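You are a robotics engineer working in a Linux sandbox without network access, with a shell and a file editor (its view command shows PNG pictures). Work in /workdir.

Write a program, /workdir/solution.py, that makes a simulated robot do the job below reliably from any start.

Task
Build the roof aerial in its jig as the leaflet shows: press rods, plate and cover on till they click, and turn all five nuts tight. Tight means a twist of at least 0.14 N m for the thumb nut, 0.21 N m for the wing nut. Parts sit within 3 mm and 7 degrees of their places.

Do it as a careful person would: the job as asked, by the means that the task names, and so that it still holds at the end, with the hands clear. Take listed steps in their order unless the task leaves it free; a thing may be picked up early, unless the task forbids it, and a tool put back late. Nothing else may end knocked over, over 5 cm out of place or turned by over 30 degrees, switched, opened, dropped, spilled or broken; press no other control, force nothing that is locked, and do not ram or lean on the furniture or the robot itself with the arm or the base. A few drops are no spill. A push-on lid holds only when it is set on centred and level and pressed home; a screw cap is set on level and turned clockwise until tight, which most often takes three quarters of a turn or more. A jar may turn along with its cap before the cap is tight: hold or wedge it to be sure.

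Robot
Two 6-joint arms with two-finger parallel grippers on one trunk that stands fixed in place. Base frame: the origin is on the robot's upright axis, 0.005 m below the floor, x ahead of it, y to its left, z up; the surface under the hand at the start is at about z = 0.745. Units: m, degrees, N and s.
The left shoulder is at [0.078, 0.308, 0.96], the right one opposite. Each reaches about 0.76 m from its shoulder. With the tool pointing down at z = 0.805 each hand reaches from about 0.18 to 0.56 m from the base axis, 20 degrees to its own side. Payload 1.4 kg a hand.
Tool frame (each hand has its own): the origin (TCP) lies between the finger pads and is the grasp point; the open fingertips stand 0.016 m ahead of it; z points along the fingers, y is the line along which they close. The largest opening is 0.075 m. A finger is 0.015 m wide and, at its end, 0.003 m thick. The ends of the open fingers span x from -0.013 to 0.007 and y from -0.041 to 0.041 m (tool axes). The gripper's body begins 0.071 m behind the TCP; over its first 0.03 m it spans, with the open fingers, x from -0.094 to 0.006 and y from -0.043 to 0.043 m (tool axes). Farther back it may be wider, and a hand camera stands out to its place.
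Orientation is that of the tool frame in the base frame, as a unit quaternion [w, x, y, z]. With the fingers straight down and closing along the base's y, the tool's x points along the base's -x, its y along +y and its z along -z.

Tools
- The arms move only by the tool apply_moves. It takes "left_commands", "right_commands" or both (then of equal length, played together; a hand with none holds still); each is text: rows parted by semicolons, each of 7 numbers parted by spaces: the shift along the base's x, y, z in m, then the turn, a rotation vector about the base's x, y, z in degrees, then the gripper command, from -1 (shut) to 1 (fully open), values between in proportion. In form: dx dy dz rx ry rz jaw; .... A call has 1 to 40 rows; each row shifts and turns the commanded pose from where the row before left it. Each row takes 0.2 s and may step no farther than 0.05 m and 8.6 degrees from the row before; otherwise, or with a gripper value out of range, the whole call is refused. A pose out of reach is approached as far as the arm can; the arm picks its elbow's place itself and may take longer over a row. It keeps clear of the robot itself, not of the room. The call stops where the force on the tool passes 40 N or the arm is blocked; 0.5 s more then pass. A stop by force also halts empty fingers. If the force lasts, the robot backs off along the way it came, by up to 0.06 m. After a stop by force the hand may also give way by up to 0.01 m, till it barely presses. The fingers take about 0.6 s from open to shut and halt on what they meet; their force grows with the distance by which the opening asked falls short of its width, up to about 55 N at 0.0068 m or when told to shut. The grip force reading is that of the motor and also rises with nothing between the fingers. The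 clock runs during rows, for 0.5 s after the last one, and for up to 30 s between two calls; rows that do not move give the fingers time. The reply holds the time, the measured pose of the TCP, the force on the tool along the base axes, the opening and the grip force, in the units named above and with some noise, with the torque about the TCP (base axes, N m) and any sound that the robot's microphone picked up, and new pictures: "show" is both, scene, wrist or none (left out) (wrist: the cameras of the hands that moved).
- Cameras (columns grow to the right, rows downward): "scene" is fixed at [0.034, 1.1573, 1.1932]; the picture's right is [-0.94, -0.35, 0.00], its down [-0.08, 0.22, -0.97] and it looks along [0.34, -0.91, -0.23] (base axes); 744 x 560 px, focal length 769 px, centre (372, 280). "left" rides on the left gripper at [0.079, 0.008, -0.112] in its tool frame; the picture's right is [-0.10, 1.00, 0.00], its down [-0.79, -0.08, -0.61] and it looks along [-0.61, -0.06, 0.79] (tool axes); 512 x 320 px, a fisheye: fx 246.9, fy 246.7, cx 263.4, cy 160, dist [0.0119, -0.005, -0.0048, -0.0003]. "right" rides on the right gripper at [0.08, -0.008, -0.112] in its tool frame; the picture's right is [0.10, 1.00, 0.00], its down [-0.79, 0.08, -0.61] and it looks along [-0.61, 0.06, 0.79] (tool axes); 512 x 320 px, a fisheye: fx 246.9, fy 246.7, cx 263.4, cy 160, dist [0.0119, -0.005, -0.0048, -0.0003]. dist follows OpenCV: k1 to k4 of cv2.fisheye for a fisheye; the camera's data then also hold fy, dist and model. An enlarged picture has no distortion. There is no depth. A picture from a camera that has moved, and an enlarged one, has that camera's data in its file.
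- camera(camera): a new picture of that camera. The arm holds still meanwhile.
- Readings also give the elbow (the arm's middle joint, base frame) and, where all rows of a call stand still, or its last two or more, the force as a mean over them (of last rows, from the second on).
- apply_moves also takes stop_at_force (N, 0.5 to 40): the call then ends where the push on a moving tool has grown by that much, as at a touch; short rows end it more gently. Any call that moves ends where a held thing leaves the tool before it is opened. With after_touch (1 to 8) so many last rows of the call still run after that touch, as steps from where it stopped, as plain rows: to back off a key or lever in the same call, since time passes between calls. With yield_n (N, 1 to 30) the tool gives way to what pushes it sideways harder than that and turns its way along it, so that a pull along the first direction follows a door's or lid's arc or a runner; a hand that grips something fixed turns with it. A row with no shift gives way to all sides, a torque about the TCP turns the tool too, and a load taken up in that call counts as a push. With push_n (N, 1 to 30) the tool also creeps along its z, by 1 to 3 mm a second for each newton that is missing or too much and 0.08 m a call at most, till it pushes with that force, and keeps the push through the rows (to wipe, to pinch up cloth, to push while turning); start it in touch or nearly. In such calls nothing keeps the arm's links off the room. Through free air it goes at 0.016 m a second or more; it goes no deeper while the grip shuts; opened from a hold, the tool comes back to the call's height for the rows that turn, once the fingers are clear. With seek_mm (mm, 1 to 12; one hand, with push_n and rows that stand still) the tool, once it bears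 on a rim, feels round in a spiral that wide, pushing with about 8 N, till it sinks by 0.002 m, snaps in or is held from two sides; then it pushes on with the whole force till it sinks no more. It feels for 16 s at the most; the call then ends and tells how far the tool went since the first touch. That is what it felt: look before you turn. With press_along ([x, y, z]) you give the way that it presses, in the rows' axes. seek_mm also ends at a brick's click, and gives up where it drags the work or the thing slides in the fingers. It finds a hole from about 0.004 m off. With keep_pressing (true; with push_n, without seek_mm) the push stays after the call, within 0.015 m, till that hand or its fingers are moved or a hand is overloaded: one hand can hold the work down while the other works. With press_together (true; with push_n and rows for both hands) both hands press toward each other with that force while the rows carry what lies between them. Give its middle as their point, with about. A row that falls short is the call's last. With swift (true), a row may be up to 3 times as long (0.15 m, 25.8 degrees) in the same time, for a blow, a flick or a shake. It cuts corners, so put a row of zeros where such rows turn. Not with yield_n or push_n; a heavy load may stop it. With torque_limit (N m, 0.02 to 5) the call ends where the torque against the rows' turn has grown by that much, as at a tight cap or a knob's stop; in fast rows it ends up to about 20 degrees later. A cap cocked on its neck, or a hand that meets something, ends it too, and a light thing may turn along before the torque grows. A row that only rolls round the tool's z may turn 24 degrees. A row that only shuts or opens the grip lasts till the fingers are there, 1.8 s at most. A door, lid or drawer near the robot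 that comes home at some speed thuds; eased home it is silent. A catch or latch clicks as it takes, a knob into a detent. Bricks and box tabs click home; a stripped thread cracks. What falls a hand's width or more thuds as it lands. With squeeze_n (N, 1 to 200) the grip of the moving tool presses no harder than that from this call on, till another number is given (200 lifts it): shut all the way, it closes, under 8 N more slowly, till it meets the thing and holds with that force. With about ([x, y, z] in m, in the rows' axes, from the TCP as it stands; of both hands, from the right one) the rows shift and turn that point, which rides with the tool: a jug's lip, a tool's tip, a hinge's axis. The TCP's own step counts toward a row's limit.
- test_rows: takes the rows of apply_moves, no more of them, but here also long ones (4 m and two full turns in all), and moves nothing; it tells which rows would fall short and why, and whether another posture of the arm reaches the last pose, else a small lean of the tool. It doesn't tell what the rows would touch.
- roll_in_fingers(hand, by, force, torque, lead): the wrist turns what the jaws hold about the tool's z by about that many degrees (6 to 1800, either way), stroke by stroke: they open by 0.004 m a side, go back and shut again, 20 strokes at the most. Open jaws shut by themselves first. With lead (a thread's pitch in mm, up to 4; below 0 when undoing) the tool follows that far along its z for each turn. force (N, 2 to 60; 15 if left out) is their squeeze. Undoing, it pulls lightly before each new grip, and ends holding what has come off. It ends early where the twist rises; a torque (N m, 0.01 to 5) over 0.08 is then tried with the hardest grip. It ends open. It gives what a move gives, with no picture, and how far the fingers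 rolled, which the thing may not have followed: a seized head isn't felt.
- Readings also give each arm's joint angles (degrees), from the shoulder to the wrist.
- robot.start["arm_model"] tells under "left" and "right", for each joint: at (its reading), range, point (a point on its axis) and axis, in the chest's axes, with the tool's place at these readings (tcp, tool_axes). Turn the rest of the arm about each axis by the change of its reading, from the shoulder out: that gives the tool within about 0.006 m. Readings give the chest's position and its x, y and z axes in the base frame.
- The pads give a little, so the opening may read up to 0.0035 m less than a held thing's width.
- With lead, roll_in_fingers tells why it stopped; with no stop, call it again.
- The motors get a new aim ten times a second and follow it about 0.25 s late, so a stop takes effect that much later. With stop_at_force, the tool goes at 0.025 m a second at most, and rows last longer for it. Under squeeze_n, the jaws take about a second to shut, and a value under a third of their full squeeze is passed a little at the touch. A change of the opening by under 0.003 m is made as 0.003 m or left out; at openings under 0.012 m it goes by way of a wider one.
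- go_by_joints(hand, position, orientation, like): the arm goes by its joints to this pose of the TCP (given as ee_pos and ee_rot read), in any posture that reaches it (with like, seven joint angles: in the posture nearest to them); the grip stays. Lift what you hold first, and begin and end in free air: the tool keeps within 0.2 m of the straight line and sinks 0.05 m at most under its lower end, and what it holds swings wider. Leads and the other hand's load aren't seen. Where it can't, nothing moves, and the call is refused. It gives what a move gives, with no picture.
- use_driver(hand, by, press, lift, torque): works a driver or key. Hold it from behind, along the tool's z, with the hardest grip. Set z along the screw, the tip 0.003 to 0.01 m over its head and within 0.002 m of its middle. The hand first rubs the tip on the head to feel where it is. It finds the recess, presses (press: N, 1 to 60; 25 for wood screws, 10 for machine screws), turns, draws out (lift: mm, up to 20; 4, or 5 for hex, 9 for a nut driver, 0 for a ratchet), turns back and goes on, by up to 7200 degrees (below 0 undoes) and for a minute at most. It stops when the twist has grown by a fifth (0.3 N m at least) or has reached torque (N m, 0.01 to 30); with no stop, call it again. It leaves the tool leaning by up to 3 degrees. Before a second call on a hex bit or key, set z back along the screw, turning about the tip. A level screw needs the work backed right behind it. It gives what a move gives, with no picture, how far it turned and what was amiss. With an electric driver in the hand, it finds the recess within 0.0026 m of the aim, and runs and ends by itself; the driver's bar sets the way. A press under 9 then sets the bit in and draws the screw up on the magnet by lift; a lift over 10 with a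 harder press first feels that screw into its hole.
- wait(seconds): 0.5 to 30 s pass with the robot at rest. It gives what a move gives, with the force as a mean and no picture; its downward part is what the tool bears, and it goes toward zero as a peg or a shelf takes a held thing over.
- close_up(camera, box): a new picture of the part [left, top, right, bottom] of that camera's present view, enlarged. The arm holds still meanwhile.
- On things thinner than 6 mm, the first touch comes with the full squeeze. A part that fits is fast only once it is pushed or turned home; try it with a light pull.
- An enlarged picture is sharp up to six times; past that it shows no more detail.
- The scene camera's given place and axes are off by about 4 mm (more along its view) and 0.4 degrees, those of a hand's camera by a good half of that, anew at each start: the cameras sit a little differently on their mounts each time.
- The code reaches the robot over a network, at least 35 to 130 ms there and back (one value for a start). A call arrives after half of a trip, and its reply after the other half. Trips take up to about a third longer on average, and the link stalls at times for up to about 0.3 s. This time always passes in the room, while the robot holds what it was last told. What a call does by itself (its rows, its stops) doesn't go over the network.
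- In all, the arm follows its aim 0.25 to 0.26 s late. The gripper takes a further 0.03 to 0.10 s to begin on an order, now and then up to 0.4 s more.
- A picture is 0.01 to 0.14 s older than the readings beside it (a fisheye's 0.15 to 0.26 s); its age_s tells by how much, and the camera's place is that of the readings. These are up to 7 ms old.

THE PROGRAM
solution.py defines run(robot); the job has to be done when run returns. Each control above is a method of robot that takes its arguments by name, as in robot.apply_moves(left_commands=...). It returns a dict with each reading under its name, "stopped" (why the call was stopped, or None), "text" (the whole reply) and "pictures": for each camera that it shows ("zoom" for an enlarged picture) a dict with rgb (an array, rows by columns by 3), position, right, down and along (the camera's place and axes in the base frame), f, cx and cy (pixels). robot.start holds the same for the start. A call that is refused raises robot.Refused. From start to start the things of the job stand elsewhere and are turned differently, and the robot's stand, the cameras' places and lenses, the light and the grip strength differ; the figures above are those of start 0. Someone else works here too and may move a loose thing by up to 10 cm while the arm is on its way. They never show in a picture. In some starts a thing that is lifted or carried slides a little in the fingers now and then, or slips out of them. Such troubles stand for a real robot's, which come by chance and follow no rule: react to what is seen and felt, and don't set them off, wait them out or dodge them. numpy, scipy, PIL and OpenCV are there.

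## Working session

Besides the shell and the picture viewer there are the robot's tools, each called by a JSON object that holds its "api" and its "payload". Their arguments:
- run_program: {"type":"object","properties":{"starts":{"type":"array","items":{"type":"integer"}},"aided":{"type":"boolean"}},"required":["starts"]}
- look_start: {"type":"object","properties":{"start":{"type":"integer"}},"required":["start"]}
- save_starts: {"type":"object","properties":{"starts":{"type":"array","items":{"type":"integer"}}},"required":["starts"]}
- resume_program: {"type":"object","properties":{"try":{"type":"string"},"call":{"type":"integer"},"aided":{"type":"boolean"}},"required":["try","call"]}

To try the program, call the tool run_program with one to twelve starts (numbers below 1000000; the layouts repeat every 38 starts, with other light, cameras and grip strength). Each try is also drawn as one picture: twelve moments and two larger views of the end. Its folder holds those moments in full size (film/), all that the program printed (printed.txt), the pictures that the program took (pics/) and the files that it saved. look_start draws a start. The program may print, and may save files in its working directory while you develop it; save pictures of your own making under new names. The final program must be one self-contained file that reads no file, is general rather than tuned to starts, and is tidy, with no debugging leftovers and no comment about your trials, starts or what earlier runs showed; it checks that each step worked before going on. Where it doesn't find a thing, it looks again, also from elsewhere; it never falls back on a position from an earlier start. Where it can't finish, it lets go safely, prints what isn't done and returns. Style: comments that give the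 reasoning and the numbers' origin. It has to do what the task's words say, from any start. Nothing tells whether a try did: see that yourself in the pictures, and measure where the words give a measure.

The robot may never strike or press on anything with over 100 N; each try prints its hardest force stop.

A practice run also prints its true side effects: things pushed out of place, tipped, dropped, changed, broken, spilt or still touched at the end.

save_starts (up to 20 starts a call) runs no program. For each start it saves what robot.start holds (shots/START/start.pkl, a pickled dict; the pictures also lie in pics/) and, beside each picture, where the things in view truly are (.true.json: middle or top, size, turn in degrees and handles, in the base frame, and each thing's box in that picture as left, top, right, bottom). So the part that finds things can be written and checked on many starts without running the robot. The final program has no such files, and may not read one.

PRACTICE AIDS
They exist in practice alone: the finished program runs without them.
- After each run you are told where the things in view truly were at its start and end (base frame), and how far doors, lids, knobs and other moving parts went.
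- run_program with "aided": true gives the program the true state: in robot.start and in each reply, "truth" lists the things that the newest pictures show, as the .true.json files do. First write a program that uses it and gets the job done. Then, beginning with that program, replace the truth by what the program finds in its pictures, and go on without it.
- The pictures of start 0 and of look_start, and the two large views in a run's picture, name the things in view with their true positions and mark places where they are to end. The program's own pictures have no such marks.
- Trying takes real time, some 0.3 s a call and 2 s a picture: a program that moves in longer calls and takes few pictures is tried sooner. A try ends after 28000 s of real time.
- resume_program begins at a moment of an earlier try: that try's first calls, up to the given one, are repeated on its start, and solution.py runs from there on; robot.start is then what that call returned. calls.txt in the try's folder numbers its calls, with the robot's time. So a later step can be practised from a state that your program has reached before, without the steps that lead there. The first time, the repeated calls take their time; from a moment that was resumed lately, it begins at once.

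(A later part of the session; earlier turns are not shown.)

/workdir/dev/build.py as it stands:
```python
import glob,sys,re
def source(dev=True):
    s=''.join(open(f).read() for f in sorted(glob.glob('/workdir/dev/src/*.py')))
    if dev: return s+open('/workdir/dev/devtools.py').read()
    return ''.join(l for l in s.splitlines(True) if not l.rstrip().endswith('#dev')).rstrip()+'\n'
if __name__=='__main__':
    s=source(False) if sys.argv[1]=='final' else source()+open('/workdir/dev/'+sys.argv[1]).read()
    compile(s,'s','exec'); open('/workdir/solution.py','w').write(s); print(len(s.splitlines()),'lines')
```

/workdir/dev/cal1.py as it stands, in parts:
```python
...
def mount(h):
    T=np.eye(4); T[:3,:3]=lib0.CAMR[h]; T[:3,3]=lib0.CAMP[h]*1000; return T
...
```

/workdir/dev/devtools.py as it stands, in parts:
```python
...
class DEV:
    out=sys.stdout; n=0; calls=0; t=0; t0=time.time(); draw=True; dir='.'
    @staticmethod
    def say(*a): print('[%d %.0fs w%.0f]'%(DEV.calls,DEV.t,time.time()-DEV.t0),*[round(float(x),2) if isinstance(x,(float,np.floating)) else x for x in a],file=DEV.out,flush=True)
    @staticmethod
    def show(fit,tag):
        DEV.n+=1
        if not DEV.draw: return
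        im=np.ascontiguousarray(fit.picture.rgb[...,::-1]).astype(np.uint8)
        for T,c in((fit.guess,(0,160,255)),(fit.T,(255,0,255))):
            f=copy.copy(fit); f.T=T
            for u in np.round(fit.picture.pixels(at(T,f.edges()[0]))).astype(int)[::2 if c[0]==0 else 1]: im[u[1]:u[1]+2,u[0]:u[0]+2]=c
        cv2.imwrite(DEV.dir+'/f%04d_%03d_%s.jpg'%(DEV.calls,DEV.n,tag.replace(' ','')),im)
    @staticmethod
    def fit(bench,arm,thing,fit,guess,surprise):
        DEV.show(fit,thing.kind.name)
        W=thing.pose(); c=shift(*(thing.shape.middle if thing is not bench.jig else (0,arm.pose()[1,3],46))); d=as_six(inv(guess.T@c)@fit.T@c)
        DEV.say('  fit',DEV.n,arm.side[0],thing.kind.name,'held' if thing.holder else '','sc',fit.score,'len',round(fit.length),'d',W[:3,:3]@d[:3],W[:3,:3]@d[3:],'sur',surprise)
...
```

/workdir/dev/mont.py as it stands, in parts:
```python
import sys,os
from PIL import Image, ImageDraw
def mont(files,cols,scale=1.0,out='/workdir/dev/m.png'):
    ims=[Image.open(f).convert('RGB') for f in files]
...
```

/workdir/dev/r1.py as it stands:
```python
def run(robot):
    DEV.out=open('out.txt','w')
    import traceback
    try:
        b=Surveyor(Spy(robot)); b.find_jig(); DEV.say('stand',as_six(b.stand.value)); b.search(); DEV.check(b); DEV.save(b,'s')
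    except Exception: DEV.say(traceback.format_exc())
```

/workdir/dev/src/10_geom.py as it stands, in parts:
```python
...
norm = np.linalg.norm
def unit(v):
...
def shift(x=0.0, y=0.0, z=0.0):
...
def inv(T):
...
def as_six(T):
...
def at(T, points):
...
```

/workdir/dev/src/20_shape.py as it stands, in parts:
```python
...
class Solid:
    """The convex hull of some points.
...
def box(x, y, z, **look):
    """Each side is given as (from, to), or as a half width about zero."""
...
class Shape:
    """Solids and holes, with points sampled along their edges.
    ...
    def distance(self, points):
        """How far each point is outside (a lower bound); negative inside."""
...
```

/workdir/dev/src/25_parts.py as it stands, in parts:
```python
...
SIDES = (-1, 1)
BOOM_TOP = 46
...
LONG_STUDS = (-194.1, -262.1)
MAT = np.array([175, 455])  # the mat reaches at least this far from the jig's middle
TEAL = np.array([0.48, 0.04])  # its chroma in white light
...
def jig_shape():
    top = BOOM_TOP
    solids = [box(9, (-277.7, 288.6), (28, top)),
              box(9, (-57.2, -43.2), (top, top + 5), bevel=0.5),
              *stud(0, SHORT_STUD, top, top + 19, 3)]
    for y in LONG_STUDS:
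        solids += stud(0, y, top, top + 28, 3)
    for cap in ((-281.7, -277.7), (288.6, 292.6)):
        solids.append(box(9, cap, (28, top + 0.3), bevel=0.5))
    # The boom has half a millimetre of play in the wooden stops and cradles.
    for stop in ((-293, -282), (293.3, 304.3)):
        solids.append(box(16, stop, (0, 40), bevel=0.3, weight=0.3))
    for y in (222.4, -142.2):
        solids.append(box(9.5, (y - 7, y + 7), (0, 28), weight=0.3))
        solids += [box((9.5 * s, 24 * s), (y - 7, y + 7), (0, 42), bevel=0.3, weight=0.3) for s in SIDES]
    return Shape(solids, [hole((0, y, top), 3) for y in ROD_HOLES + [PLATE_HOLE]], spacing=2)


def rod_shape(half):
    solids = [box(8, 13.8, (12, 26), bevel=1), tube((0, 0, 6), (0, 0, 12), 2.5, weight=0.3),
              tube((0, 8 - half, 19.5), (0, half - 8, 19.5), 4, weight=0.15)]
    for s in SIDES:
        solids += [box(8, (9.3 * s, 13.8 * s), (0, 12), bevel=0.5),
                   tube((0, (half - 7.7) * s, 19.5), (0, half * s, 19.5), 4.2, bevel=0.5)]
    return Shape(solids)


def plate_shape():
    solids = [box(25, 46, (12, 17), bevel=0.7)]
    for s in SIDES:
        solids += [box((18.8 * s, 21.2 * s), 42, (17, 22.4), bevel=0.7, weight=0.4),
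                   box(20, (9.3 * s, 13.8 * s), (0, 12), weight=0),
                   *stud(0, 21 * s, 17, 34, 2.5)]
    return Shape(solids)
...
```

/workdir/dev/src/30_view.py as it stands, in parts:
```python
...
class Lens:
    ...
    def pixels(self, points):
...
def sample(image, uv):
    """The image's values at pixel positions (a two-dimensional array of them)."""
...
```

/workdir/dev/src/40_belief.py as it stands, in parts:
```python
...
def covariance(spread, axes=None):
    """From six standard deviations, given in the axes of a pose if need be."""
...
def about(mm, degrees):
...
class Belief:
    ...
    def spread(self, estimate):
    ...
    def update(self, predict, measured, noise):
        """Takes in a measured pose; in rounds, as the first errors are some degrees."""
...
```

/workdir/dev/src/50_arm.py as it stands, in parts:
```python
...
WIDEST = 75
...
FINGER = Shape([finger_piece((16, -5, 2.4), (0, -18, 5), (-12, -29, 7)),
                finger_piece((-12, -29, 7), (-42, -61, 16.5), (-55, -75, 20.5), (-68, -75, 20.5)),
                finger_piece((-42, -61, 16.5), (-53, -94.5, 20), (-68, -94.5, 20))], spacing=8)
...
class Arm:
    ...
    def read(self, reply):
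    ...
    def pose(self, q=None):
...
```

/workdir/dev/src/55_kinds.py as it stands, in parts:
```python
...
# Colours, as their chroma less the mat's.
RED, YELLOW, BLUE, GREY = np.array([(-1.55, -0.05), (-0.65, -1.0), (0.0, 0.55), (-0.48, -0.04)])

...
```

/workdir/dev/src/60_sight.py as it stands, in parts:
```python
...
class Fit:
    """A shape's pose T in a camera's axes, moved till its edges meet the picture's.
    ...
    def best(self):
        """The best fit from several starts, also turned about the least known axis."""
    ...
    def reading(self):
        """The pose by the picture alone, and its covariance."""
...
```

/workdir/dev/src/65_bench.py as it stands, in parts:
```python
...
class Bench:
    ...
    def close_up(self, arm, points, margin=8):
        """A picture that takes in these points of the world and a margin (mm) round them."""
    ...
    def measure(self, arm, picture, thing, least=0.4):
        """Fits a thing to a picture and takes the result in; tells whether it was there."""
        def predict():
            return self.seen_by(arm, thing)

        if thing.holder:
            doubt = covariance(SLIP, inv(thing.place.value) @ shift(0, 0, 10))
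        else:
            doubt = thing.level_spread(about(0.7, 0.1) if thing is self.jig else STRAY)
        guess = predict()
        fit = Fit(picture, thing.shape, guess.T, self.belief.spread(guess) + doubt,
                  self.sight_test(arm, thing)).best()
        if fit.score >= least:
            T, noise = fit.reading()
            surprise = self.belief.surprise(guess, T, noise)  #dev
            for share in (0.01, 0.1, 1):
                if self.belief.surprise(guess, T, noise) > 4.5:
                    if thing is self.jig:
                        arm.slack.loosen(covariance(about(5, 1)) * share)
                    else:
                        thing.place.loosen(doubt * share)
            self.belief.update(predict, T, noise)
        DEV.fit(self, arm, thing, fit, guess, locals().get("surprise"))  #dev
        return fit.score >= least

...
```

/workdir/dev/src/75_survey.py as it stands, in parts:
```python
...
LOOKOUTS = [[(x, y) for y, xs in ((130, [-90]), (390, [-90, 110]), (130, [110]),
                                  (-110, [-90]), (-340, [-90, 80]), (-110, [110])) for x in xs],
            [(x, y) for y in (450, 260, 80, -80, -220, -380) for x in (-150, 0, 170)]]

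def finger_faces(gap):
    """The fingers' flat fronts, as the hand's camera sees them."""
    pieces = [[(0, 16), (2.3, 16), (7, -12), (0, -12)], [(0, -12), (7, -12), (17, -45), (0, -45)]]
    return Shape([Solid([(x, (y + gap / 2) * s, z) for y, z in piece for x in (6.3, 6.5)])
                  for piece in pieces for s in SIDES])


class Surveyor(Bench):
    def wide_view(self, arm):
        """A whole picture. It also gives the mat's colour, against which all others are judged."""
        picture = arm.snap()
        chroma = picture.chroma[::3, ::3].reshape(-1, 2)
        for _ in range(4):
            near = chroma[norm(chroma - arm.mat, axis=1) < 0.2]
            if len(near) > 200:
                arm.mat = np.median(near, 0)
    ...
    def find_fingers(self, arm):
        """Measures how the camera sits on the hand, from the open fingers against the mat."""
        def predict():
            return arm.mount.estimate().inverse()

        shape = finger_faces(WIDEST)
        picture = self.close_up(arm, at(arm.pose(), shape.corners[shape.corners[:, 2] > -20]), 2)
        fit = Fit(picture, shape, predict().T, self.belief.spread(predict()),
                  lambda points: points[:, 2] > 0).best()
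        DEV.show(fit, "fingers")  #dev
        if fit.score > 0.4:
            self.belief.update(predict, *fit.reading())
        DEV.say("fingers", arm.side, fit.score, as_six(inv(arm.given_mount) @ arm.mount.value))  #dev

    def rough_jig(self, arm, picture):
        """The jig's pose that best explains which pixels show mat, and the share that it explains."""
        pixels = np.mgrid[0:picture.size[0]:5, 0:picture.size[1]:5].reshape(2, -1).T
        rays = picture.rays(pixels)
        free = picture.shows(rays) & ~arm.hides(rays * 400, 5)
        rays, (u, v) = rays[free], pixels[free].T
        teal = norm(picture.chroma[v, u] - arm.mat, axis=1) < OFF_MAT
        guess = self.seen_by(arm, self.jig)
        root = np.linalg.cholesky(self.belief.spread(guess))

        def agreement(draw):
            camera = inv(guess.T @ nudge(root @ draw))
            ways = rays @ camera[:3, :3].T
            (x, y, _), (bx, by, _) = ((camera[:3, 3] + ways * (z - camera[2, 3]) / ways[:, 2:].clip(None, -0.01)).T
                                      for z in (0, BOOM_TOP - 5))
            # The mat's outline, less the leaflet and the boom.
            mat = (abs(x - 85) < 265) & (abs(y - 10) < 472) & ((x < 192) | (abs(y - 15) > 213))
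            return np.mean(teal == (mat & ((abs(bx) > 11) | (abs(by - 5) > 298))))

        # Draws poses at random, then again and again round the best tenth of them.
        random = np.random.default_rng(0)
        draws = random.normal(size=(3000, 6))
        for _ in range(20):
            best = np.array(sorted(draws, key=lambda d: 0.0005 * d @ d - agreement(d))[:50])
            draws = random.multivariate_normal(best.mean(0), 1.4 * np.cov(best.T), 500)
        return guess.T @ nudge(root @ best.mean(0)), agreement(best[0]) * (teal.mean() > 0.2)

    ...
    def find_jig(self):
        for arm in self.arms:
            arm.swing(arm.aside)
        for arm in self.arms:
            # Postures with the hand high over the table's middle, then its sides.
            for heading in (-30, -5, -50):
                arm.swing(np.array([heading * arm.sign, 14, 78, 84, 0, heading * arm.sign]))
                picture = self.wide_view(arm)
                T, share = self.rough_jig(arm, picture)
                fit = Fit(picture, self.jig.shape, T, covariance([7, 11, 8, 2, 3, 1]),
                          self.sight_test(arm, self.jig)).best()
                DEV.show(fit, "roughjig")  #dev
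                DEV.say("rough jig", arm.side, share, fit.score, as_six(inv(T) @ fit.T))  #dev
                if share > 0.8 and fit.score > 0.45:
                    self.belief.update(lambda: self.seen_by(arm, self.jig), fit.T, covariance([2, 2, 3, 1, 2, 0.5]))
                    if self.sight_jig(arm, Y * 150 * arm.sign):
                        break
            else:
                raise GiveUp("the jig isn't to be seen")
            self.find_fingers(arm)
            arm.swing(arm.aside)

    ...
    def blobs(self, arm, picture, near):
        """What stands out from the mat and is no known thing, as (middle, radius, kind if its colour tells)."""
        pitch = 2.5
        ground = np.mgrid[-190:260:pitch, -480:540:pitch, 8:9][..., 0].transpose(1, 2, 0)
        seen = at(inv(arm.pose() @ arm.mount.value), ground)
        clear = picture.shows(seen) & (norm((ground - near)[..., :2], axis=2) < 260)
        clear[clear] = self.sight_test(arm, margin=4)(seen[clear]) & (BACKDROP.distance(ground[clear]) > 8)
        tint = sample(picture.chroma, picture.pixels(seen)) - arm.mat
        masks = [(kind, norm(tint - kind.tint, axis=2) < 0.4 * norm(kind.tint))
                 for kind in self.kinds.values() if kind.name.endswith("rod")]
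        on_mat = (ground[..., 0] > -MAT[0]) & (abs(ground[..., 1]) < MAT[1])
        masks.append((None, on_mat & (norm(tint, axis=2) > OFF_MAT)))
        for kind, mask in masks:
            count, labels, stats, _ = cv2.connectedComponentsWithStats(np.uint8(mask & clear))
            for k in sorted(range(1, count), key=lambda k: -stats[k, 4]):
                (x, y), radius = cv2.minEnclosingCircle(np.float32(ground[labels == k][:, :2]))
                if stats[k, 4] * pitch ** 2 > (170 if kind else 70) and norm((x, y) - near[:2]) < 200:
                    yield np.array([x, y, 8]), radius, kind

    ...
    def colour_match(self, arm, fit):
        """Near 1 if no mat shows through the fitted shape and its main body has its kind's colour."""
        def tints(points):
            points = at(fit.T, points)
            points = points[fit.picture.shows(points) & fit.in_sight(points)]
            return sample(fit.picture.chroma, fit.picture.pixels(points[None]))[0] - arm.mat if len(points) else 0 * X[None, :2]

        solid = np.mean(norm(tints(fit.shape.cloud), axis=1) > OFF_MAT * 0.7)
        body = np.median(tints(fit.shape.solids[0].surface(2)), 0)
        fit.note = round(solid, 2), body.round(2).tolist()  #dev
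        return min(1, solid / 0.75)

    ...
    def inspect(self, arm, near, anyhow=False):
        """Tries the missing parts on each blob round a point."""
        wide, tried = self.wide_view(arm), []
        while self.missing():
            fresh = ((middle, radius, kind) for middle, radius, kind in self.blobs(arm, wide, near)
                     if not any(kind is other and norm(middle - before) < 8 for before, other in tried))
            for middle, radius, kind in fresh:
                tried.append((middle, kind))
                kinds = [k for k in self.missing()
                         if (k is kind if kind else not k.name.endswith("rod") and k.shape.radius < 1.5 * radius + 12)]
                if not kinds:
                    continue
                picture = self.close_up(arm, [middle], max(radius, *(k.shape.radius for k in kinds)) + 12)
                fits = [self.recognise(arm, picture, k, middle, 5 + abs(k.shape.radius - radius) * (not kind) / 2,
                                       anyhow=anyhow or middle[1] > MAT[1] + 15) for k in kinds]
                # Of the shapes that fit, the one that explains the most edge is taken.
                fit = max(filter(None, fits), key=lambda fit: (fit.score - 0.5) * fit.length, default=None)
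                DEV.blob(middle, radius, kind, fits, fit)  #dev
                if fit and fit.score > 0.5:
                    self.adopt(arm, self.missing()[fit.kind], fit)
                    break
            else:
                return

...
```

View /workdir/dev/m.png

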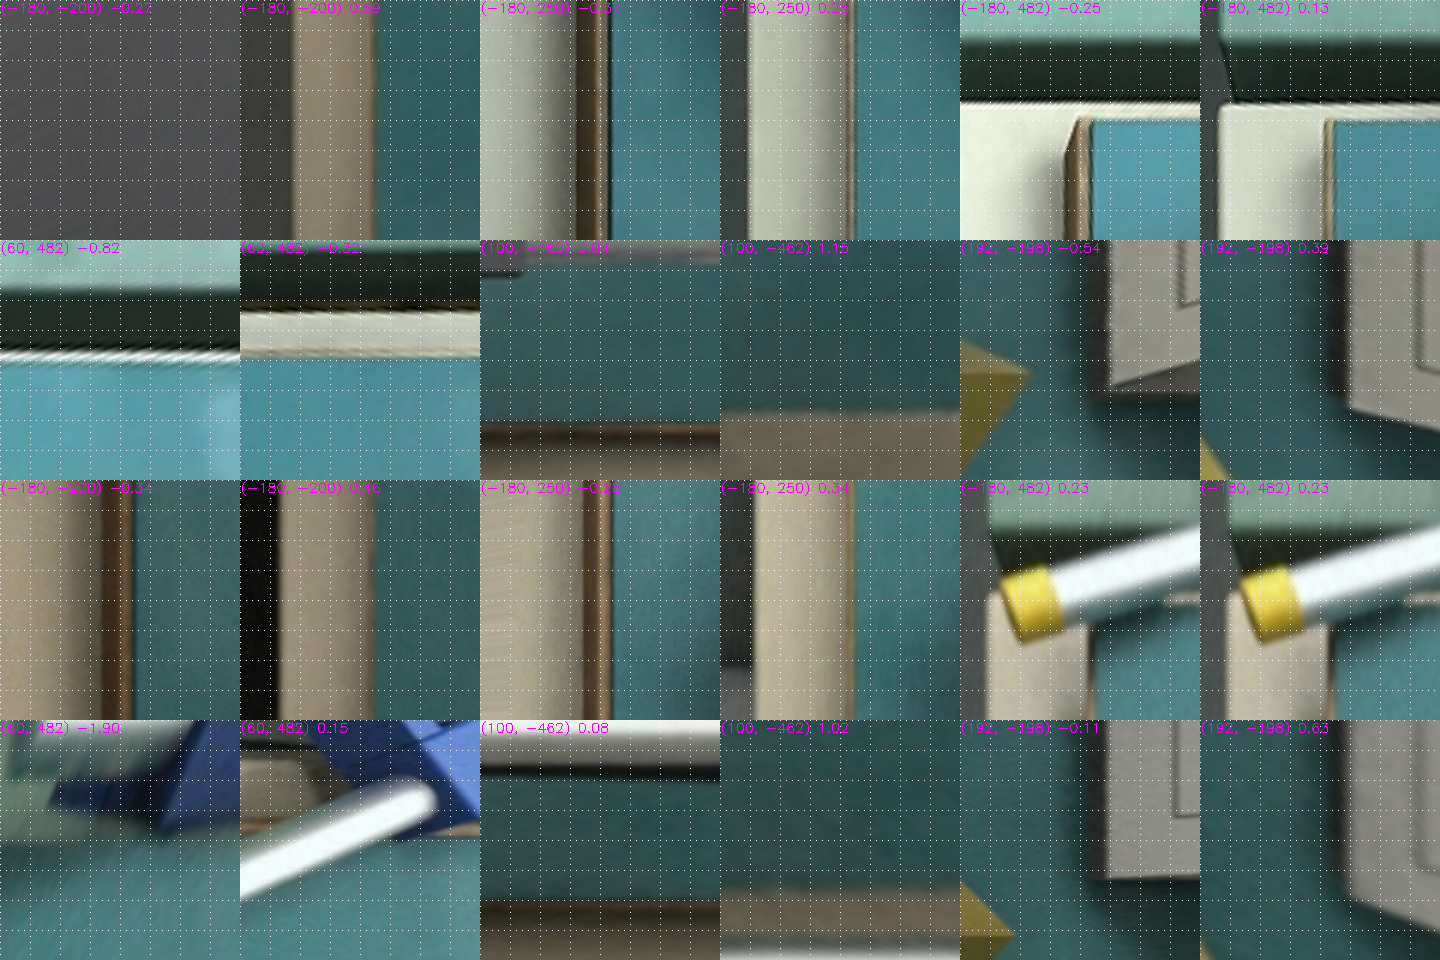

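```bash
cd /workdir/dev; cat > ed.py <<'E'
def sub(f,a,b,n=1):
    import glob
    f=(glob.glob('/workdir/dev/src/'+f+'*') or ['/workdir/dev/'+f])[0]
    s=open(f).read(); assert s.count(a)==n,(f,a,s.count(a)); open(f,'w').write(s.replace(a,b))
def between(f,a,b,new):
    import glob
    f=(glob.glob('/workdir/dev/src/'+f+'*') or ['/workdir/dev/'+f])[0]
    s=open(f).read(); assert s.count(a)==1,(f,a,s.count(a)); i=s.index(a); j=s.index(b,i+1) if b else len(s); open(f,'w').write(s[:i]+new+s[j:])
E
python3 - <<'E'
from ed import *
sub('25','''[box(9, (-277.7, 288.6), (28, top)),''','''[box(9, (-277.7, 288.6), (top - 1, top)), box(9, (-277.7, 288.6), (28, top - 1), weight=0.15),''')
sub('25','MAT = np.array([175, 455])','MAT = np.array([175, 468])')
sub('55','[(-1.55, -0.05), (-0.65, -1.0), (0.0, 0.55), (-0.48, -0.04)]','[(-1.25, -0.05), (-0.5, -0.7), (-0.12, 0.45), (-0.45, -0.02)]')
sub('65','''            surprise = self.belief''','''            if thing is self.jig:
                # So slim a thing doesn't show how it is rolled about its length.
                noise = noise + covariance([0, 0, 0, 0, 5, 0], shift(0, 0, BOOM_TOP))
            surprise = self.belief''')
sub('75','fit.T, covariance([2, 2, 3, 1, 2, 0.5]))','fit.T,\n                                       covariance([2, 2, 3, 1, 6, 0.5], shift(0, 0, BOOM_TOP)))')
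sub('75','84, 0, heading * arm.sign','84, 0, -heading * arm.sign * 0.7')
sub('75','0, -heading * arm.sign * 0.7','0, heading * arm.sign * HEADFIX')
sub('75','heading * arm.sign * HEADFIX','-heading * arm.sign')
sub('75','(abs(x - 85) < 265) & (abs(y - 10) < 472) & ((x < 192) | (abs(y - 15) > 213))','(abs(x - 86) < 264) & (abs(y - 5) < 477) & ((x < 196) | (abs(y - 12) > 216))')
sub('75','''[(kind, norm(tint - kind.tint, axis=2) < 0.4 * norm(kind.tint))
''','''[(kind, (unit(tint) @ unit(kind.tint) > 0.9) & (norm(tint, axis=2) > 0.55 * norm(kind.tint)))
''')
sub('75','BACKDROP.distance(ground[clear]) > 8','BACKDROP.distance(ground[clear]) > 14')
sub('75','''        for kind, mask in masks:
''','''        DEV.masks(sample(picture.rgb, picture.pixels(seen)), masks, clear)  #dev
        for kind, mask in masks:
''')
sub('75','middle[1] > MAT[1] + 15','middle[1] > MAT[1]')
sub('75','(-340, [-90, 80])','(-370, [-90, 80])')
between('75','def finger_faces','class Surveyor','')
between('75','        shape = finger_faces(WIDEST)','    def rough_jig','''        for s in SIDES:
            shape = Shape([Solid((piece.points + Y * WIDEST / 2) * [1, s, 1]) for piece in FINGER.solids[:2]])
            picture = self.close_up(arm, [at(arm.pose(), [0, s * WIDEST / 2, 0])])
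            fit = Fit(picture, shape, predict().T, self.belief.spread(predict()),
                      lambda points: points[:, 2] > 0).best()
            DEV.show(fit, "fingers")  #dev
            if fit.score > 0.4:
                T, noise = fit.reading()
                self.belief.update(predict, T, noise + covariance(about(0.1, 2), shift(0, s * WIDEST / 2, 10)))
            DEV.say("fingers", arm.side, fit.score, as_six(inv(arm.given_mount) @ arm.mount.value))  #dev

''')
sub('devtools.py','''    @staticmethod
    def check(b):''','''    @staticmethod
    def masks(rgb,masks,clear):
        if not DEV.draw or os.path.exists('m%04d.jpg'%DEV.calls): return
        o=np.zeros(rgb.shape,np.uint8)+60
        for (k,m),c in list(zip(masks,[(0,0,255),(0,255,255),(255,0,0),(255,255,255)]))[::-1]: o[m]=c
        o[~clear]//=4; cv2.imwrite('m%04d.jpg'%DEV.calls,np.vstack([rgb[...,::-1].astype(np.uint8),o]))
    @staticmethod
    def check(b):''')
sub('75','round(solid, 2), body.round(2).tolist()','int(solid * 100), (body * 100).astype(int).tolist()')
E
python3 build.py r1.py
```

```text
1746 lines
```

{"api": "run_program", "payload": {"starts": [45,14], "aided": true}}

```text
start 45: the program ran to its end; ended at 127 s after 127 calls; force stops 0; side effects: none; picture: runs/014_start45/film.png
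truly, at the start (base frame, m): dipole loop middle [0.518, -0.409, 0.761], turned -83.0 degrees; balun board middle [0.582, 0.185, 0.762], turned 7.0 degrees; reflector grid middle [0.527, -0.488, 0.803], turned 97.0 degrees; nylon washer middle [0.416, -0.233, 0.757], turned -83.0 degrees; mast saddle middle [0.582, -0.274, 0.752], turned -83.0 degrees; mast strap middle [0.644, -0.266, 0.764], turned -83.0 degrees; short director rod middle [0.342, 0.333, 0.758], turned -83.0 degrees; short director rod middle [0.52, 0.278, 0.758], turned -83.0 degrees; medium director rod middle [0.526, 0.391, 0.753], turned -85.0 degrees; medium director rod middle [0.516, 0.316, 0.758], turned -83.0 degrees; medium director rod middle [0.327, 0.395, 0.753], turned 104.0 degrees; long director rod middle [0.347, 0.295, 0.758], turned -83.0 degrees; long director rod middle [0.645, 0.293, 0.753], turned 158.0 degrees; terminal plate middle [0.328, 0.167, 0.762], turned 116.0 degrees; thumb nut middle [0.554, -0.011, 0.753], turned -20.0 degrees; terminal cover middle [0.356, 0.019, 0.76], turned 155.0 degrees
truly, at the end (base frame, m): dipole loop middle [0.518, -0.409, 0.761], turned -83.0 degrees; balun board middle [0.582, 0.185, 0.762], turned 7.0 degrees; reflector grid middle [0.527, -0.488, 0.803], turned 97.0 degrees; mast saddle middle [0.582, -0.274, 0.752], turned -83.0 degrees; mast strap middle [0.644, -0.266, 0.764], turned -83.0 degrees; short director rod middle [0.342, 0.333, 0.758], turned -83.0 degrees; short director rod middle [0.52, 0.278, 0.758], turned -83.0 degrees; medium director rod middle [0.526, 0.391, 0.753], turned -85.0 degrees; medium director rod middle [0.516, 0.316, 0.758], turned -83.0 degrees; medium director rod middle [0.327, 0.395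, 0.753], turned 104.0 degrees; long director rod middle [0.347, 0.295, 0.758], turned -83.0 degrees; long director rod middle [0.645, 0.293, 0.753], turned 158.0 degrees; terminal plate middle [0.328, 0.167, 0.762], turned 116.0 degrees; thumb nut middle [0.554, -0.011, 0.753], turned -20.0 degrees; thumb nut middle [0.505, -0.006, 0.753], turned 55.0 degrees; terminal cover middle [0.356, 0.019, 0.76], turned 155.0 degrees

start 14: the program ran to its end; ended at 118 s after 121 calls; force stops 0; side effects: none; picture: runs/014_start14/film.png
truly, at the start (base frame, m): dipole loop middle [0.391, -0.261, 0.777], turned -88.0 degrees; balun board middle [0.505, 0.325, 0.778], turned 2.0 degrees; reflector grid middle [0.394, -0.34, 0.819], turned 92.0 degrees; nylon washer middle [0.304, -0.077, 0.773], turned -88.0 degrees; mast saddle middle [0.466, -0.131, 0.768], turned -88.0 degrees; mast strap middle [0.528, -0.129, 0.78], turned -88.0 degrees; short director rod middle [0.552, 0.384, 0.769], turned -173.0 degrees; short director rod middle [0.452, 0.424, 0.774], turned -88.0 degrees; medium director rod middle [0.282, 0.418, 0.774], turned -88.0 degrees; medium director rod middle [0.45, 0.462, 0.774], turned -88.0 degrees; medium director rod middle [0.278, 0.531, 0.774], turned -88.0 degrees; long director rod middle [0.28, 0.455, 0.774], turned -88.0 degrees; long director rod middle [0.513, 0.585, 0.762], turned 92.0 degrees; terminal plate middle [0.228, 0.305, 0.778], turned 130.0 degrees; thumb nut middle [0.508, 0.24, 0.769], turned -88.0 degrees; thumb nut middle [0.408, 0.101, 0.769], turned -5.0 degrees
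truly, at the end (base frame, m): dipole loop middle [0.391, -0.261, 0.777], turned -88.0 degrees; balun board middle [0.505, 0.325, 0.778], turned 2.0 degrees; reflector grid middle [0.394, -0.34, 0.819], turned 92.0 degrees; nylon washer middle [0.304, -0.077, 0.773], turned -88.0 degrees; mast saddle middle [0.466, -0.131, 0.768], turned -88.0 degrees; mast strap middle [0.528, -0.129, 0.78], turned -88.0 degrees; short director rod middle [0.552, 0.384, 0.769], turned -173.0 degrees; short director rod middle [0.452, 0.424, 0.774], turned -88.0 degrees; medium director rod middle [0.282, 0.418, 0.774], turned -88.0 degrees; medium director rod middle [0.45, 0.462, 0.774], turned -88.0 degrees; medium director rod middle [0.278, 0.531, 0.774], turned -88.0 degrees; long director rod middle [0.28, 0.455, 0.774], turned -88.0 degrees; long director rod middle [0.513, 0.585, 0.762], turned 92.0 degrees; terminal plate middle [0.228, 0.305, 0.778], turned 130.0 degrees; thumb nut middle [0.508, 0.24, 0.769], turned -88.0 degrees; thumb nut middle [0.408, 0.101, 0.769], turned -5.0 degrees
```

```bash
cd /workdir/runs; for d in 014*; do grep -v swing $d/out.txt | grep -vE "part.*array" | cut -c1-170 | head -52; done;  python3 ../dev/mont.py 4 0.9 $(ls 014_start45/m0*.jpg | head -8) $(ls 014_start14/m0*.jpg | head -8|tail -4)
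```

```text
[4 12s w15] rough jig left 0.9 0.76 [ 0.2 -2.1 -1.  -0.2 -1.2 -0.2]
[5 12s w17]   fit 2 l jig  sc 0.81 len 715 d [0.  0.5 0.4] [ 0.   0.3 -0. ] sur 0.33
[6 12s w18] fingers left 0.51 [-1.6  2.3  0.3 -0.1 -0.1 -0. ]
[7 12s w18] fingers left 0.5 [-0.7  2.5 -3.7 -0.1 -0.  -0.3]
[10 20s w25] rough jig right 0.9 0.75 [ 1.1  1.   1.7 -0.9 -2.5 -0.6]
[11 20s w27]   fit 6 r jig  sc 0.79 len 601 d [0.3 0.6 2.2] [-0.6 -0.3  0.1] sur 0.86
[12 20s w28] fingers right 0.58 [ 0.2 -0.1  0.5  0.   0.   0.1]
[13 20s w29] fingers right 0.59 [-0.2 -0.4  2.5  0.  -0.   0.1]
[14 26s w30] stand [375.6  84.6 756.3  -0.   -0.    4.4]
[16 28s w33]   fit 9 l jig  sc 0.79 len 559 d [ 2.6  0.4 -0.5] [ 0.2  0.4 -0. ] sur 0.8
[18 28s w36]  blob 10 [-142.  232.] 52 None [('plate', 0.81, 518, 99, [-47, 1]), ('cover', 0.59, 396), ('saddle', 0.44, 465)]
[19 28s w38]  blob 11 [-72. -36.] 17 None [('wing nut', 0.71, 175, 80, [-42, -4]), ('washer', 0.22, 142), ('balun', 0.15, 317)]
[21 33s w40]   fit 12 l jig  sc 0.8 len 537 d [ 2.5 -0.6  2.4] [-0.2 -0.4 -0.1] sur 1.5
[23 33s w42]  blob 13 [ 91. 339.] 22 short rod [('short rod', 0.79, 305, 100, [-88, -3])]
[24 33s w44]  blob 14 [ 91. 378.] 23 medium rod [('medium rod', 0.78, 306, 100, [-43, -31])]
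[25 33s w46]  blob 15 [-81. 492.] 79 medium rod [('medium rod', 0.55, 309, 100, [-42, -18])]
[26 33s w47]  blob 16 [-81. 339.] 18 medium rod [('medium rod', 0.73, 312, 100, [-44, 0])]
[27 33s w49]  blob 17 [-80. 376.] 16 long rod [('long rod', 0.77, 304, 98, [-10, 32])]
[28 33s w51]  blob 18 [-94. 456.] 59 None [('wing nut', 0.33, 184), ('washer', 0.29, 142, 63, [-40, -4]), ('thumb nut', 0.26, 139)]
[30 40s w54]   fit 19 l jig  sc 0.79 len 531 d [ 3.7 -2.6  0.4] [-0.1 -0.1 -0. ] sur 2.94
[32 40s w56]  blob 20 [179. 298.] 19 short rod [('short rod', 0.78, 264, 90, [-120, -6])]
[33 40s w57]  blob 21 [145. 496.] 18 long rod [('long rod', 0.74, 272, 100, [0, 47])]
[34 40s w60]  blob 22 [131. 240.] 34 None [('balun', 0.79, 313, 97, [-16, -30]), ('washer', 0.46, 144), ('wing nut', 0.43, 189)]
[35 40s w61]  blob 23 [164. 299.] 14 None [('wing nut', 0.39, 119, 89, [-145, -7]), ('washer', 0.32, 78), ('thumb nut', 0.26, 128)]
[37 46s w64]   fit 24 l jig  sc 0.82 len 290 d [-1.2 -0.5 -0.4] [0.  0.  0.1] sur 1.67
[39 46s w66]  blob 25 [114.  29.] 62 None [('cover', 0.83, 436, 98, [-47, -4]), ('wing nut', 0.38, 181), ('saddle', 0.35, 465)]
[40 46s w68]  blob 26 [138. 155.] 15 None [('thumb nut', 0.8, 146, 99, [-44, -5]), ('washer', 0.58, 144), ('wing nut', 0.34, 190)]
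[41 46s w71]  blob 27 [31. 18.] 14 None [('thumb nut', 0.75, 139, 98, [-71, -111]), ('washer', 0.67, 142), ('wing nut', 0.38, 156)]
[42 46s w72]  blob 28 [166. 291.] 14 None [('wing nut', 0.38, 100), ('washer', 0.34, 73, 73, [-140, -4])]
[45 55s w76]   fit 29 r jig  sc 0.79 len 499 d [0.1 2.9 0.4] [ 0.4 -0.6  0. ] sur 1.23
[47 55s w78]  blob 30 [ -78. -155.] 13 None [('washer', 0.83, 142, 100, [-44, -1]), ('wing nut', 0.33, 184)]
[48 55s w79]  blob 31 [-82. -81.] 17 None [('wing nut', 0.66, 184, 88, [-42, 1])]
[49 55s w81]  blob 32 [  80. -178.] 16 None [('wing nut', 0.41, 180, 79, [-13, 0])]
[50 55s w81]  blob 33 [ 55. -96.] 14 None [('wing nut', 0.73, 120, 94, [-41, 0])]
[52 59s w84]   fit 34 r jig  sc 0.79 len 510 d [-2.   0.  -0.3] [-0.2  0.1  0.1] sur 1.51
[54 59s w87]  blob 35 [   5. -341.] 133 None [('dipole', 0.79, 504, 99, [-42, 0]), ('strap', 0.36, 466), ('saddle', 0.31, 465)]
[55 59s w89]  blob 36 [ -69. -459.] 64 None [('saddle', 0.49, 465, 82, [-41, 0]), ('strap', 0.43, 466)]
[57 64s w91]   fit 37 r jig  sc 0.78 len 527 d [1.4 0.1 0.1] [0. 0. 0.] sur 1.31
[59 64s w94]  blob 38 [  76. -428.] 93 None [('strap', 0.5, 466, 87, [-43, -2]), ('saddle', 0.49, 465), ('reflector', 0.34, 591)]
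[60 64s w96]  blob 39 [ 140. -214.] 51 None [('strap', 0.81, 426, 100, [-52, -70]), ('saddle', 0.5, 423)]
[61 64s w97]  blob 40 [  80. -215.] 48 None [('saddle', 0.83, 465, 94, [-45, -1])]
[63 69s w100]   fit 41 r jig  sc 0.82 len 309 d [-0.3 -1.7 -0.5] [-0.1  0.1 -0.2] sur 2.44
[67 75s w105]   fit 42 l jig  sc 0.78 len 587 d [0.5 0.9 0. ] [ 0.2 -0.   0.1] sur 1.73
[70 77s w108]   fit 43 l jig  sc 0.78 len 591 d [ 0.3 -0.1  0.2] [-0.  0.  0.] sur 0.66
[73 79s w110]   fit 44 l jig  sc 0.0 len 0 d [0. 0. 0.] [0. 0. 0.] sur None
[76 81s w114]   fit 45 l jig  sc 0.8 len 571 d [-0.3 -0.1  0.3] [-0. -0.  0.] sur 0.98
[79 83s w116]   fit 46 l jig  sc 0.8 len 720 d [-0.4 -0.3  0.1] [-0.  0.  0.] sur 0.76
[82 85s w119]   fit 47 l jig  sc 0.0 len 0 d [-0.  0. -0.] [0. 0. 0.] sur None
[85 88s w122]   fit 48 l jig  sc 0.79 len 332 d [ 0.7 -0.6  0.3] [-0.1 -0.  -0. ] sur 1.36
[88 90s w125]   fit 49 l jig  sc 0.82 len 517 d [ 0.1  0.2 -0.4] [-0.  0.  0.] sur 0.77
[91 92s w128]   fit 50 l jig  sc 0.0 len 0 d [-0.  0.  0.] [0. 0. 0.] sur None
[95 99s w134]   fit 51 r jig  sc 0.78 len 272 d [-0.5  1.2 -0.2] [ 0. -0.  0.] sur 1.92
[4 12s w15] rough jig left 0.88 0.74 [-0.6  1.2 -0.8 -0.4 -1.6 -0.1]
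[5 12s w17]   fit 2 l jig  sc 0.82 len 554 d [-0.9  0.   0.9] [ 0.1 -1.6  0.1] sur 0.56
[6 12s w18] fingers left 0.57 [-1.5 -0.1 -0.2  0.  -0.1  0. ]
[7 12s w19] fingers left 0.55 [-2.1 -0.3  2.4  0.  -0.1 -0. ]
[10 20s w25] rough jig right 0.89 0.61 [ 0.3 -0.3 -2.3 -0.  -2.6  0.2]
[11 20s w27]   fit 6 r jig  sc 0.76 len 456 d [0.2 0.2 0. ] [ 0.1 -0.  -0.1] sur 0.28
[12 20s w28] fingers right 0.54 [ 0.5 -3.5 -0.5  0.2 -0.   0. ]
[13 20s w29] fingers right 0.56 [ 0.  -4.   1.6  0.3 -0.  -0.1]
[14 26s w31] stand [473.3 -73.1 744.8   0.   -0.    6.5]
[16 30s w34]   fit 9 l jig  sc 0.8 len 570 d [-1.4 -1.2 -1.1] [-0.3 -1.1  0. ] sur 0.93
[18 30s w37]  blob 10 [-102.  100.] 57 None [('cover', 0.85, 388, 98, [-45, -2]), ('plate', 0.56, 498), ('balun', 0.31, 329)]
[19 30s w39]  blob 11 [-117.  256.] 51 None [('plate', 0.84, 533, 95, [-46, 1]), ('wing nut', 0.45, 190), ('saddle', 0.43, 465)]
[20 30s w41]  blob 12 [75. 74.] 46 None [('thumb nut', 0.8, 160, 99, [-44, -80]), ('washer', 0.66, 142), ('wing nut', 0.41, 182)]
[21 30s w43]  blob 13 [51. 80.] 33 None [('thumb nut', 0.8, 135, 100, [-31, -83]), ('washer', 0.47, 66), ('balun', 0.28, 175)]
[22 30s w45]  blob 14 [-118.  -53.] 16 None [('wing nut', 0.72, 184, 88, [-42, 0]), ('washer', 0.25, 144), ('balun', 0.09, 315)]
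[23 30s w46]  blob 15 [ -8. 285.] 6 None [('wing nut', 0.44, 104), ('washer', 0.0, 0, 0, [0, 0])]
[25 38s w49]   fit 16 l jig  sc 0.81 len 577 d [-3.8  3.4 -0.3] [ 0.2 -0.  -0. ] sur 1.22
[27 38s w51]  blob 17 [ 90. 340.] 21 short rod [('short rod', 0.78, 304, 100, [-79, -3])]
[28 38s w52]  blob 18 [-82. 418.] 17 short rod [('short rod', 0.74, 307, 98, [-103, -3])]
[29 38s w54]  blob 19 [-120.  485.] 46 medium rod [('medium rod', 0.43, 282, 98, [-44, -22])]
[30 38s w56]  blob 20 [-26. 494.] 36 medium rod [('medium rod', 0.54, 264, 100, [-41, -19])]
[31 38s w57]  blob 21 [-90. 475.] 16 medium rod [('medium rod', 0.73, 318, 100, [-46, -21])]
[32 38s w59]  blob 22 [-140.  494.] 25 medium rod [('medium rod', 0.57, 168, 100, [-43, -21])]
[33 38s w61]  blob 23 [-82. 379.] 16 long rod [('long rod', 0.75, 259, 96, [-9, 35])]
[34 38s w63]  blob 24 [ 95. 379.] 73 None [('wing nut', 0.4, 186, 77, [-45, -16]), ('strap', 0.28, 466), ('saddle', 0.27, 465)]
[35 38s w65]  blob 25 [ 99. 445.] 64 None [('balun', 0.52, 213, 73, [-41, -2]), ('washer', 0.43, 108), ('strap', 0.43, 309)]
[37 48s w67]   fit 26 l jig  sc 0.79 len 526 d [ 3.4 -1.1  0. ] [-0.1 -0.2 -0.1] sur 2.52
[39 48s w69]  blob 27 [193. 346.] 14 long rod [('long rod', 0.74, 324, 89, [-10, 35])]
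[40 48s w71]  blob 28 [ 90. 378.] 70 None [('washer', 0.45, 94, 82, [-45, -12]), ('wing nut', 0.4, 182), ('strap', 0.25, 466)]
[41 48s w73]  blob 29 [130. 242.] 35 None [('washer', 0.47, 144, 97, [-21, -28]), ('wing nut', 0.46, 189), ('strap', 0.35, 466)]
[42 48s w74]  blob 30 [132. 442.] 41 None [('wing nut', 0.34, 187), ('strap', 0.28, 402), ('washer', 0.22, 100, 71, [-44, -12])]
[44 54s w77]   fit 31 l jig  sc 0.83 len 351 d [-1.8  0.9 -1. ] [ 0.1  0.  -0. ] sur 2.84
[46 54s w79]  blob 32 [134. 241.] 36 None [('washer', 0.51, 144, 98, [-38, -12]), ('wing nut', 0.39, 180), ('strap', 0.33, 466)]
[47 54s w81]  blob 33 [137. 253.] 24 None [('wing nut', 0.47, 157, 96, [-50, -9])]
[48 54s w82]  blob 34 [40. 59.] 14 None [('wing nut', 0.41, 142, 90, [-64, -86])]
[51 62s w87]   fit 35 r jig  sc 0.76 len 498 d [ 0.4 -0.5 -1.6] [-0.3 -0.2 -0.1] sur 1.08
[53 62s w88]  blob 36 [ -79. -156.] 14 None [('wing nut', 0.32, 184, 65, [-43, 0])]
[54 62s w90]  blob 37 [-160. -128.] 15 None [('wing nut', 0.78, 166, 100, [-43, 0])]
[55 62s w91]  blob 38 [-141. -271.] 10 None [('wing nut', 0.58, 189, 60, [-20, 0])]
[57 67s w94]   fit 39 r jig  sc 0.77 len 533 d [-1.4 -0.5 -1.1] [-0.4  0.1 -0.1] sur 1.23
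[59 67s w97]  blob 40 [   7. -341.] 133 None [('dipole', 0.76, 502, 99, [-42, 0]), ('strap', 0.39, 466), ('saddle', 0.36, 465)]
[60 67s w99]  blob 41 [ -79. -468.] 81 None [('saddle', 0.5, 465, 83, [-43, 0]), ('strap', 0.42, 466)]
[61 67s w100]  blob 42 [   1. -406.] 25 None [('strap', 0.29, 294, 98, [-39, 1]), ('saddle', 0.13, 353)]
[63 72s w103]   fit 43 r jig  sc 0.75 len 501 d [-1.6  0.9 -0.2] [ 0.1  0.2 -0. ] sur 1.64
[65 72s w105]  blob 44 [  75. -436.] 98 None [('strap', 0.45, 466, 100, [-42, 0]), ('saddle', 0.43, 465), ('reflector', 0.41, 651)]
[66 72s w107]  blob 45 [ 140. -211.] 53 None [('strap', 0.78, 466, 100, [-50, -62]), ('saddle', 0.53, 465)]
[67 72s w109]  blob 46 [  81. -212.] 49 None [('saddle', 0.81, 465, 87, [-45, -1])]
[69 77s w111]   fit 47 r jig  sc 0.81 len 330 d [ 0.9 -0.5  0.7] [-0.  0. -0.] sur 1.21
[73 82s w116]   fit 48 l jig  sc 0.8 len 637 d [-0.9  0.2 -1. ] [ 0.3  0.  -0.1] sur 3.26
[76 85s w119]   fit 49 l jig  sc 0.78 len 594 d [-0.7 -0.4  0.2] [-0.  0.  0.] sur 0.92
[79 87s w121]   fit 50 l jig  sc 0.0 len 0 d [-0.  0. -0.] [0. 0. 0.] sur None
[82 90s w125]   fit 51 l jig  sc 0.8 len 554 d [ 1.1 -1.1  0.4] [-0.  -0.1  0. ] sur 1.9
```

View /workdir/dev/m.png

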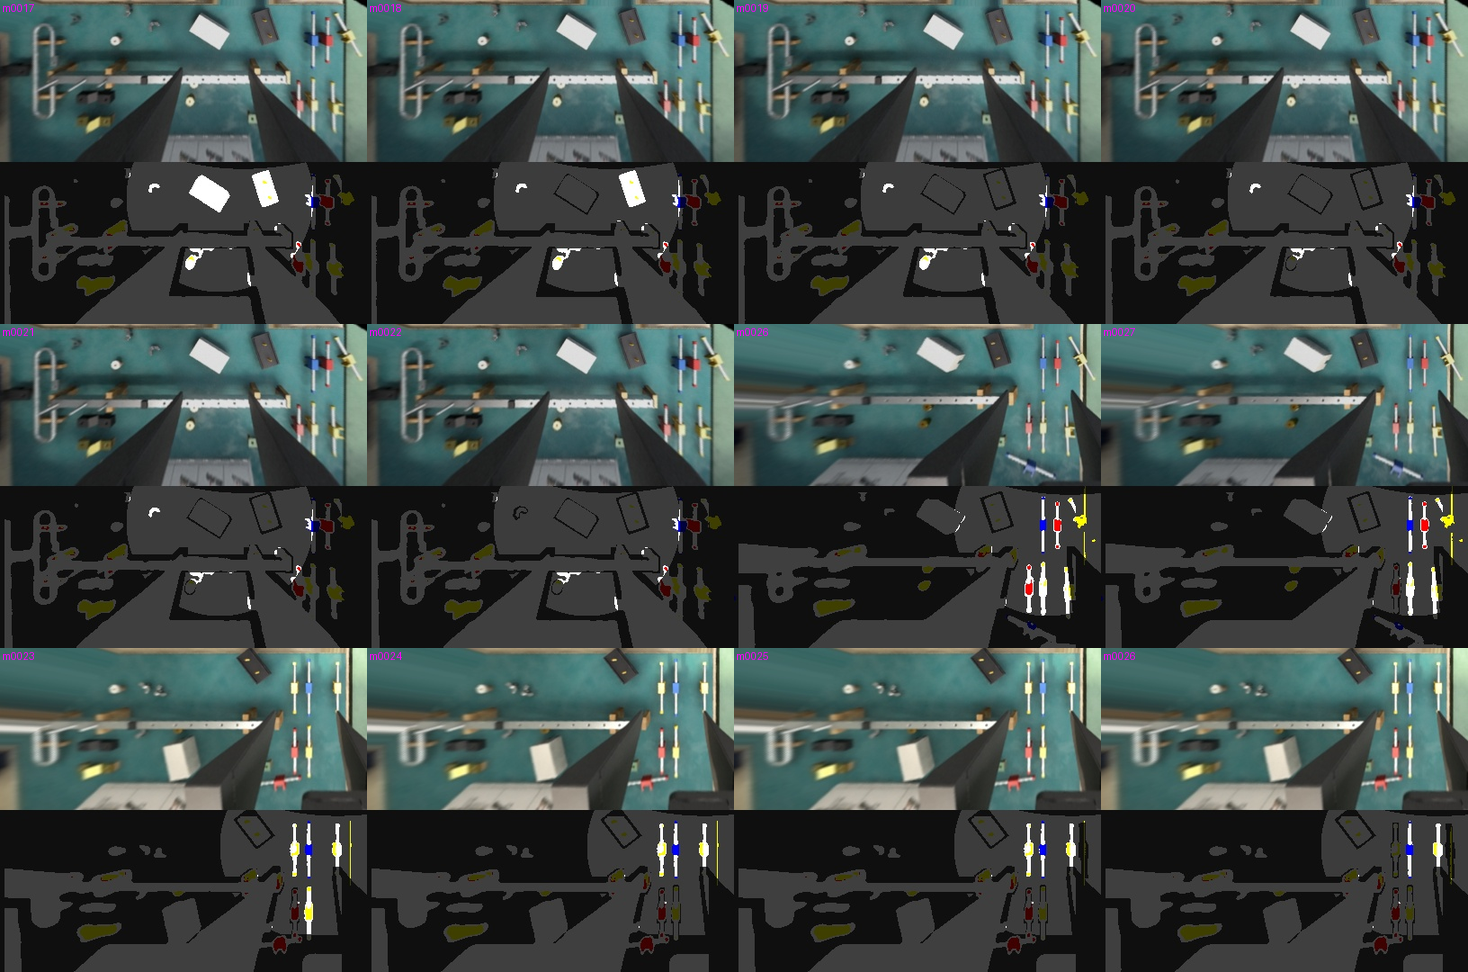

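```bash
cd /workdir/runs; python3 ../dev/mont.py 3 0.95 014_start45/f*_00[347]_* 014_start14/f*_00[34]_* 014_start45/f*_038_*
```

```text
(no output)
```

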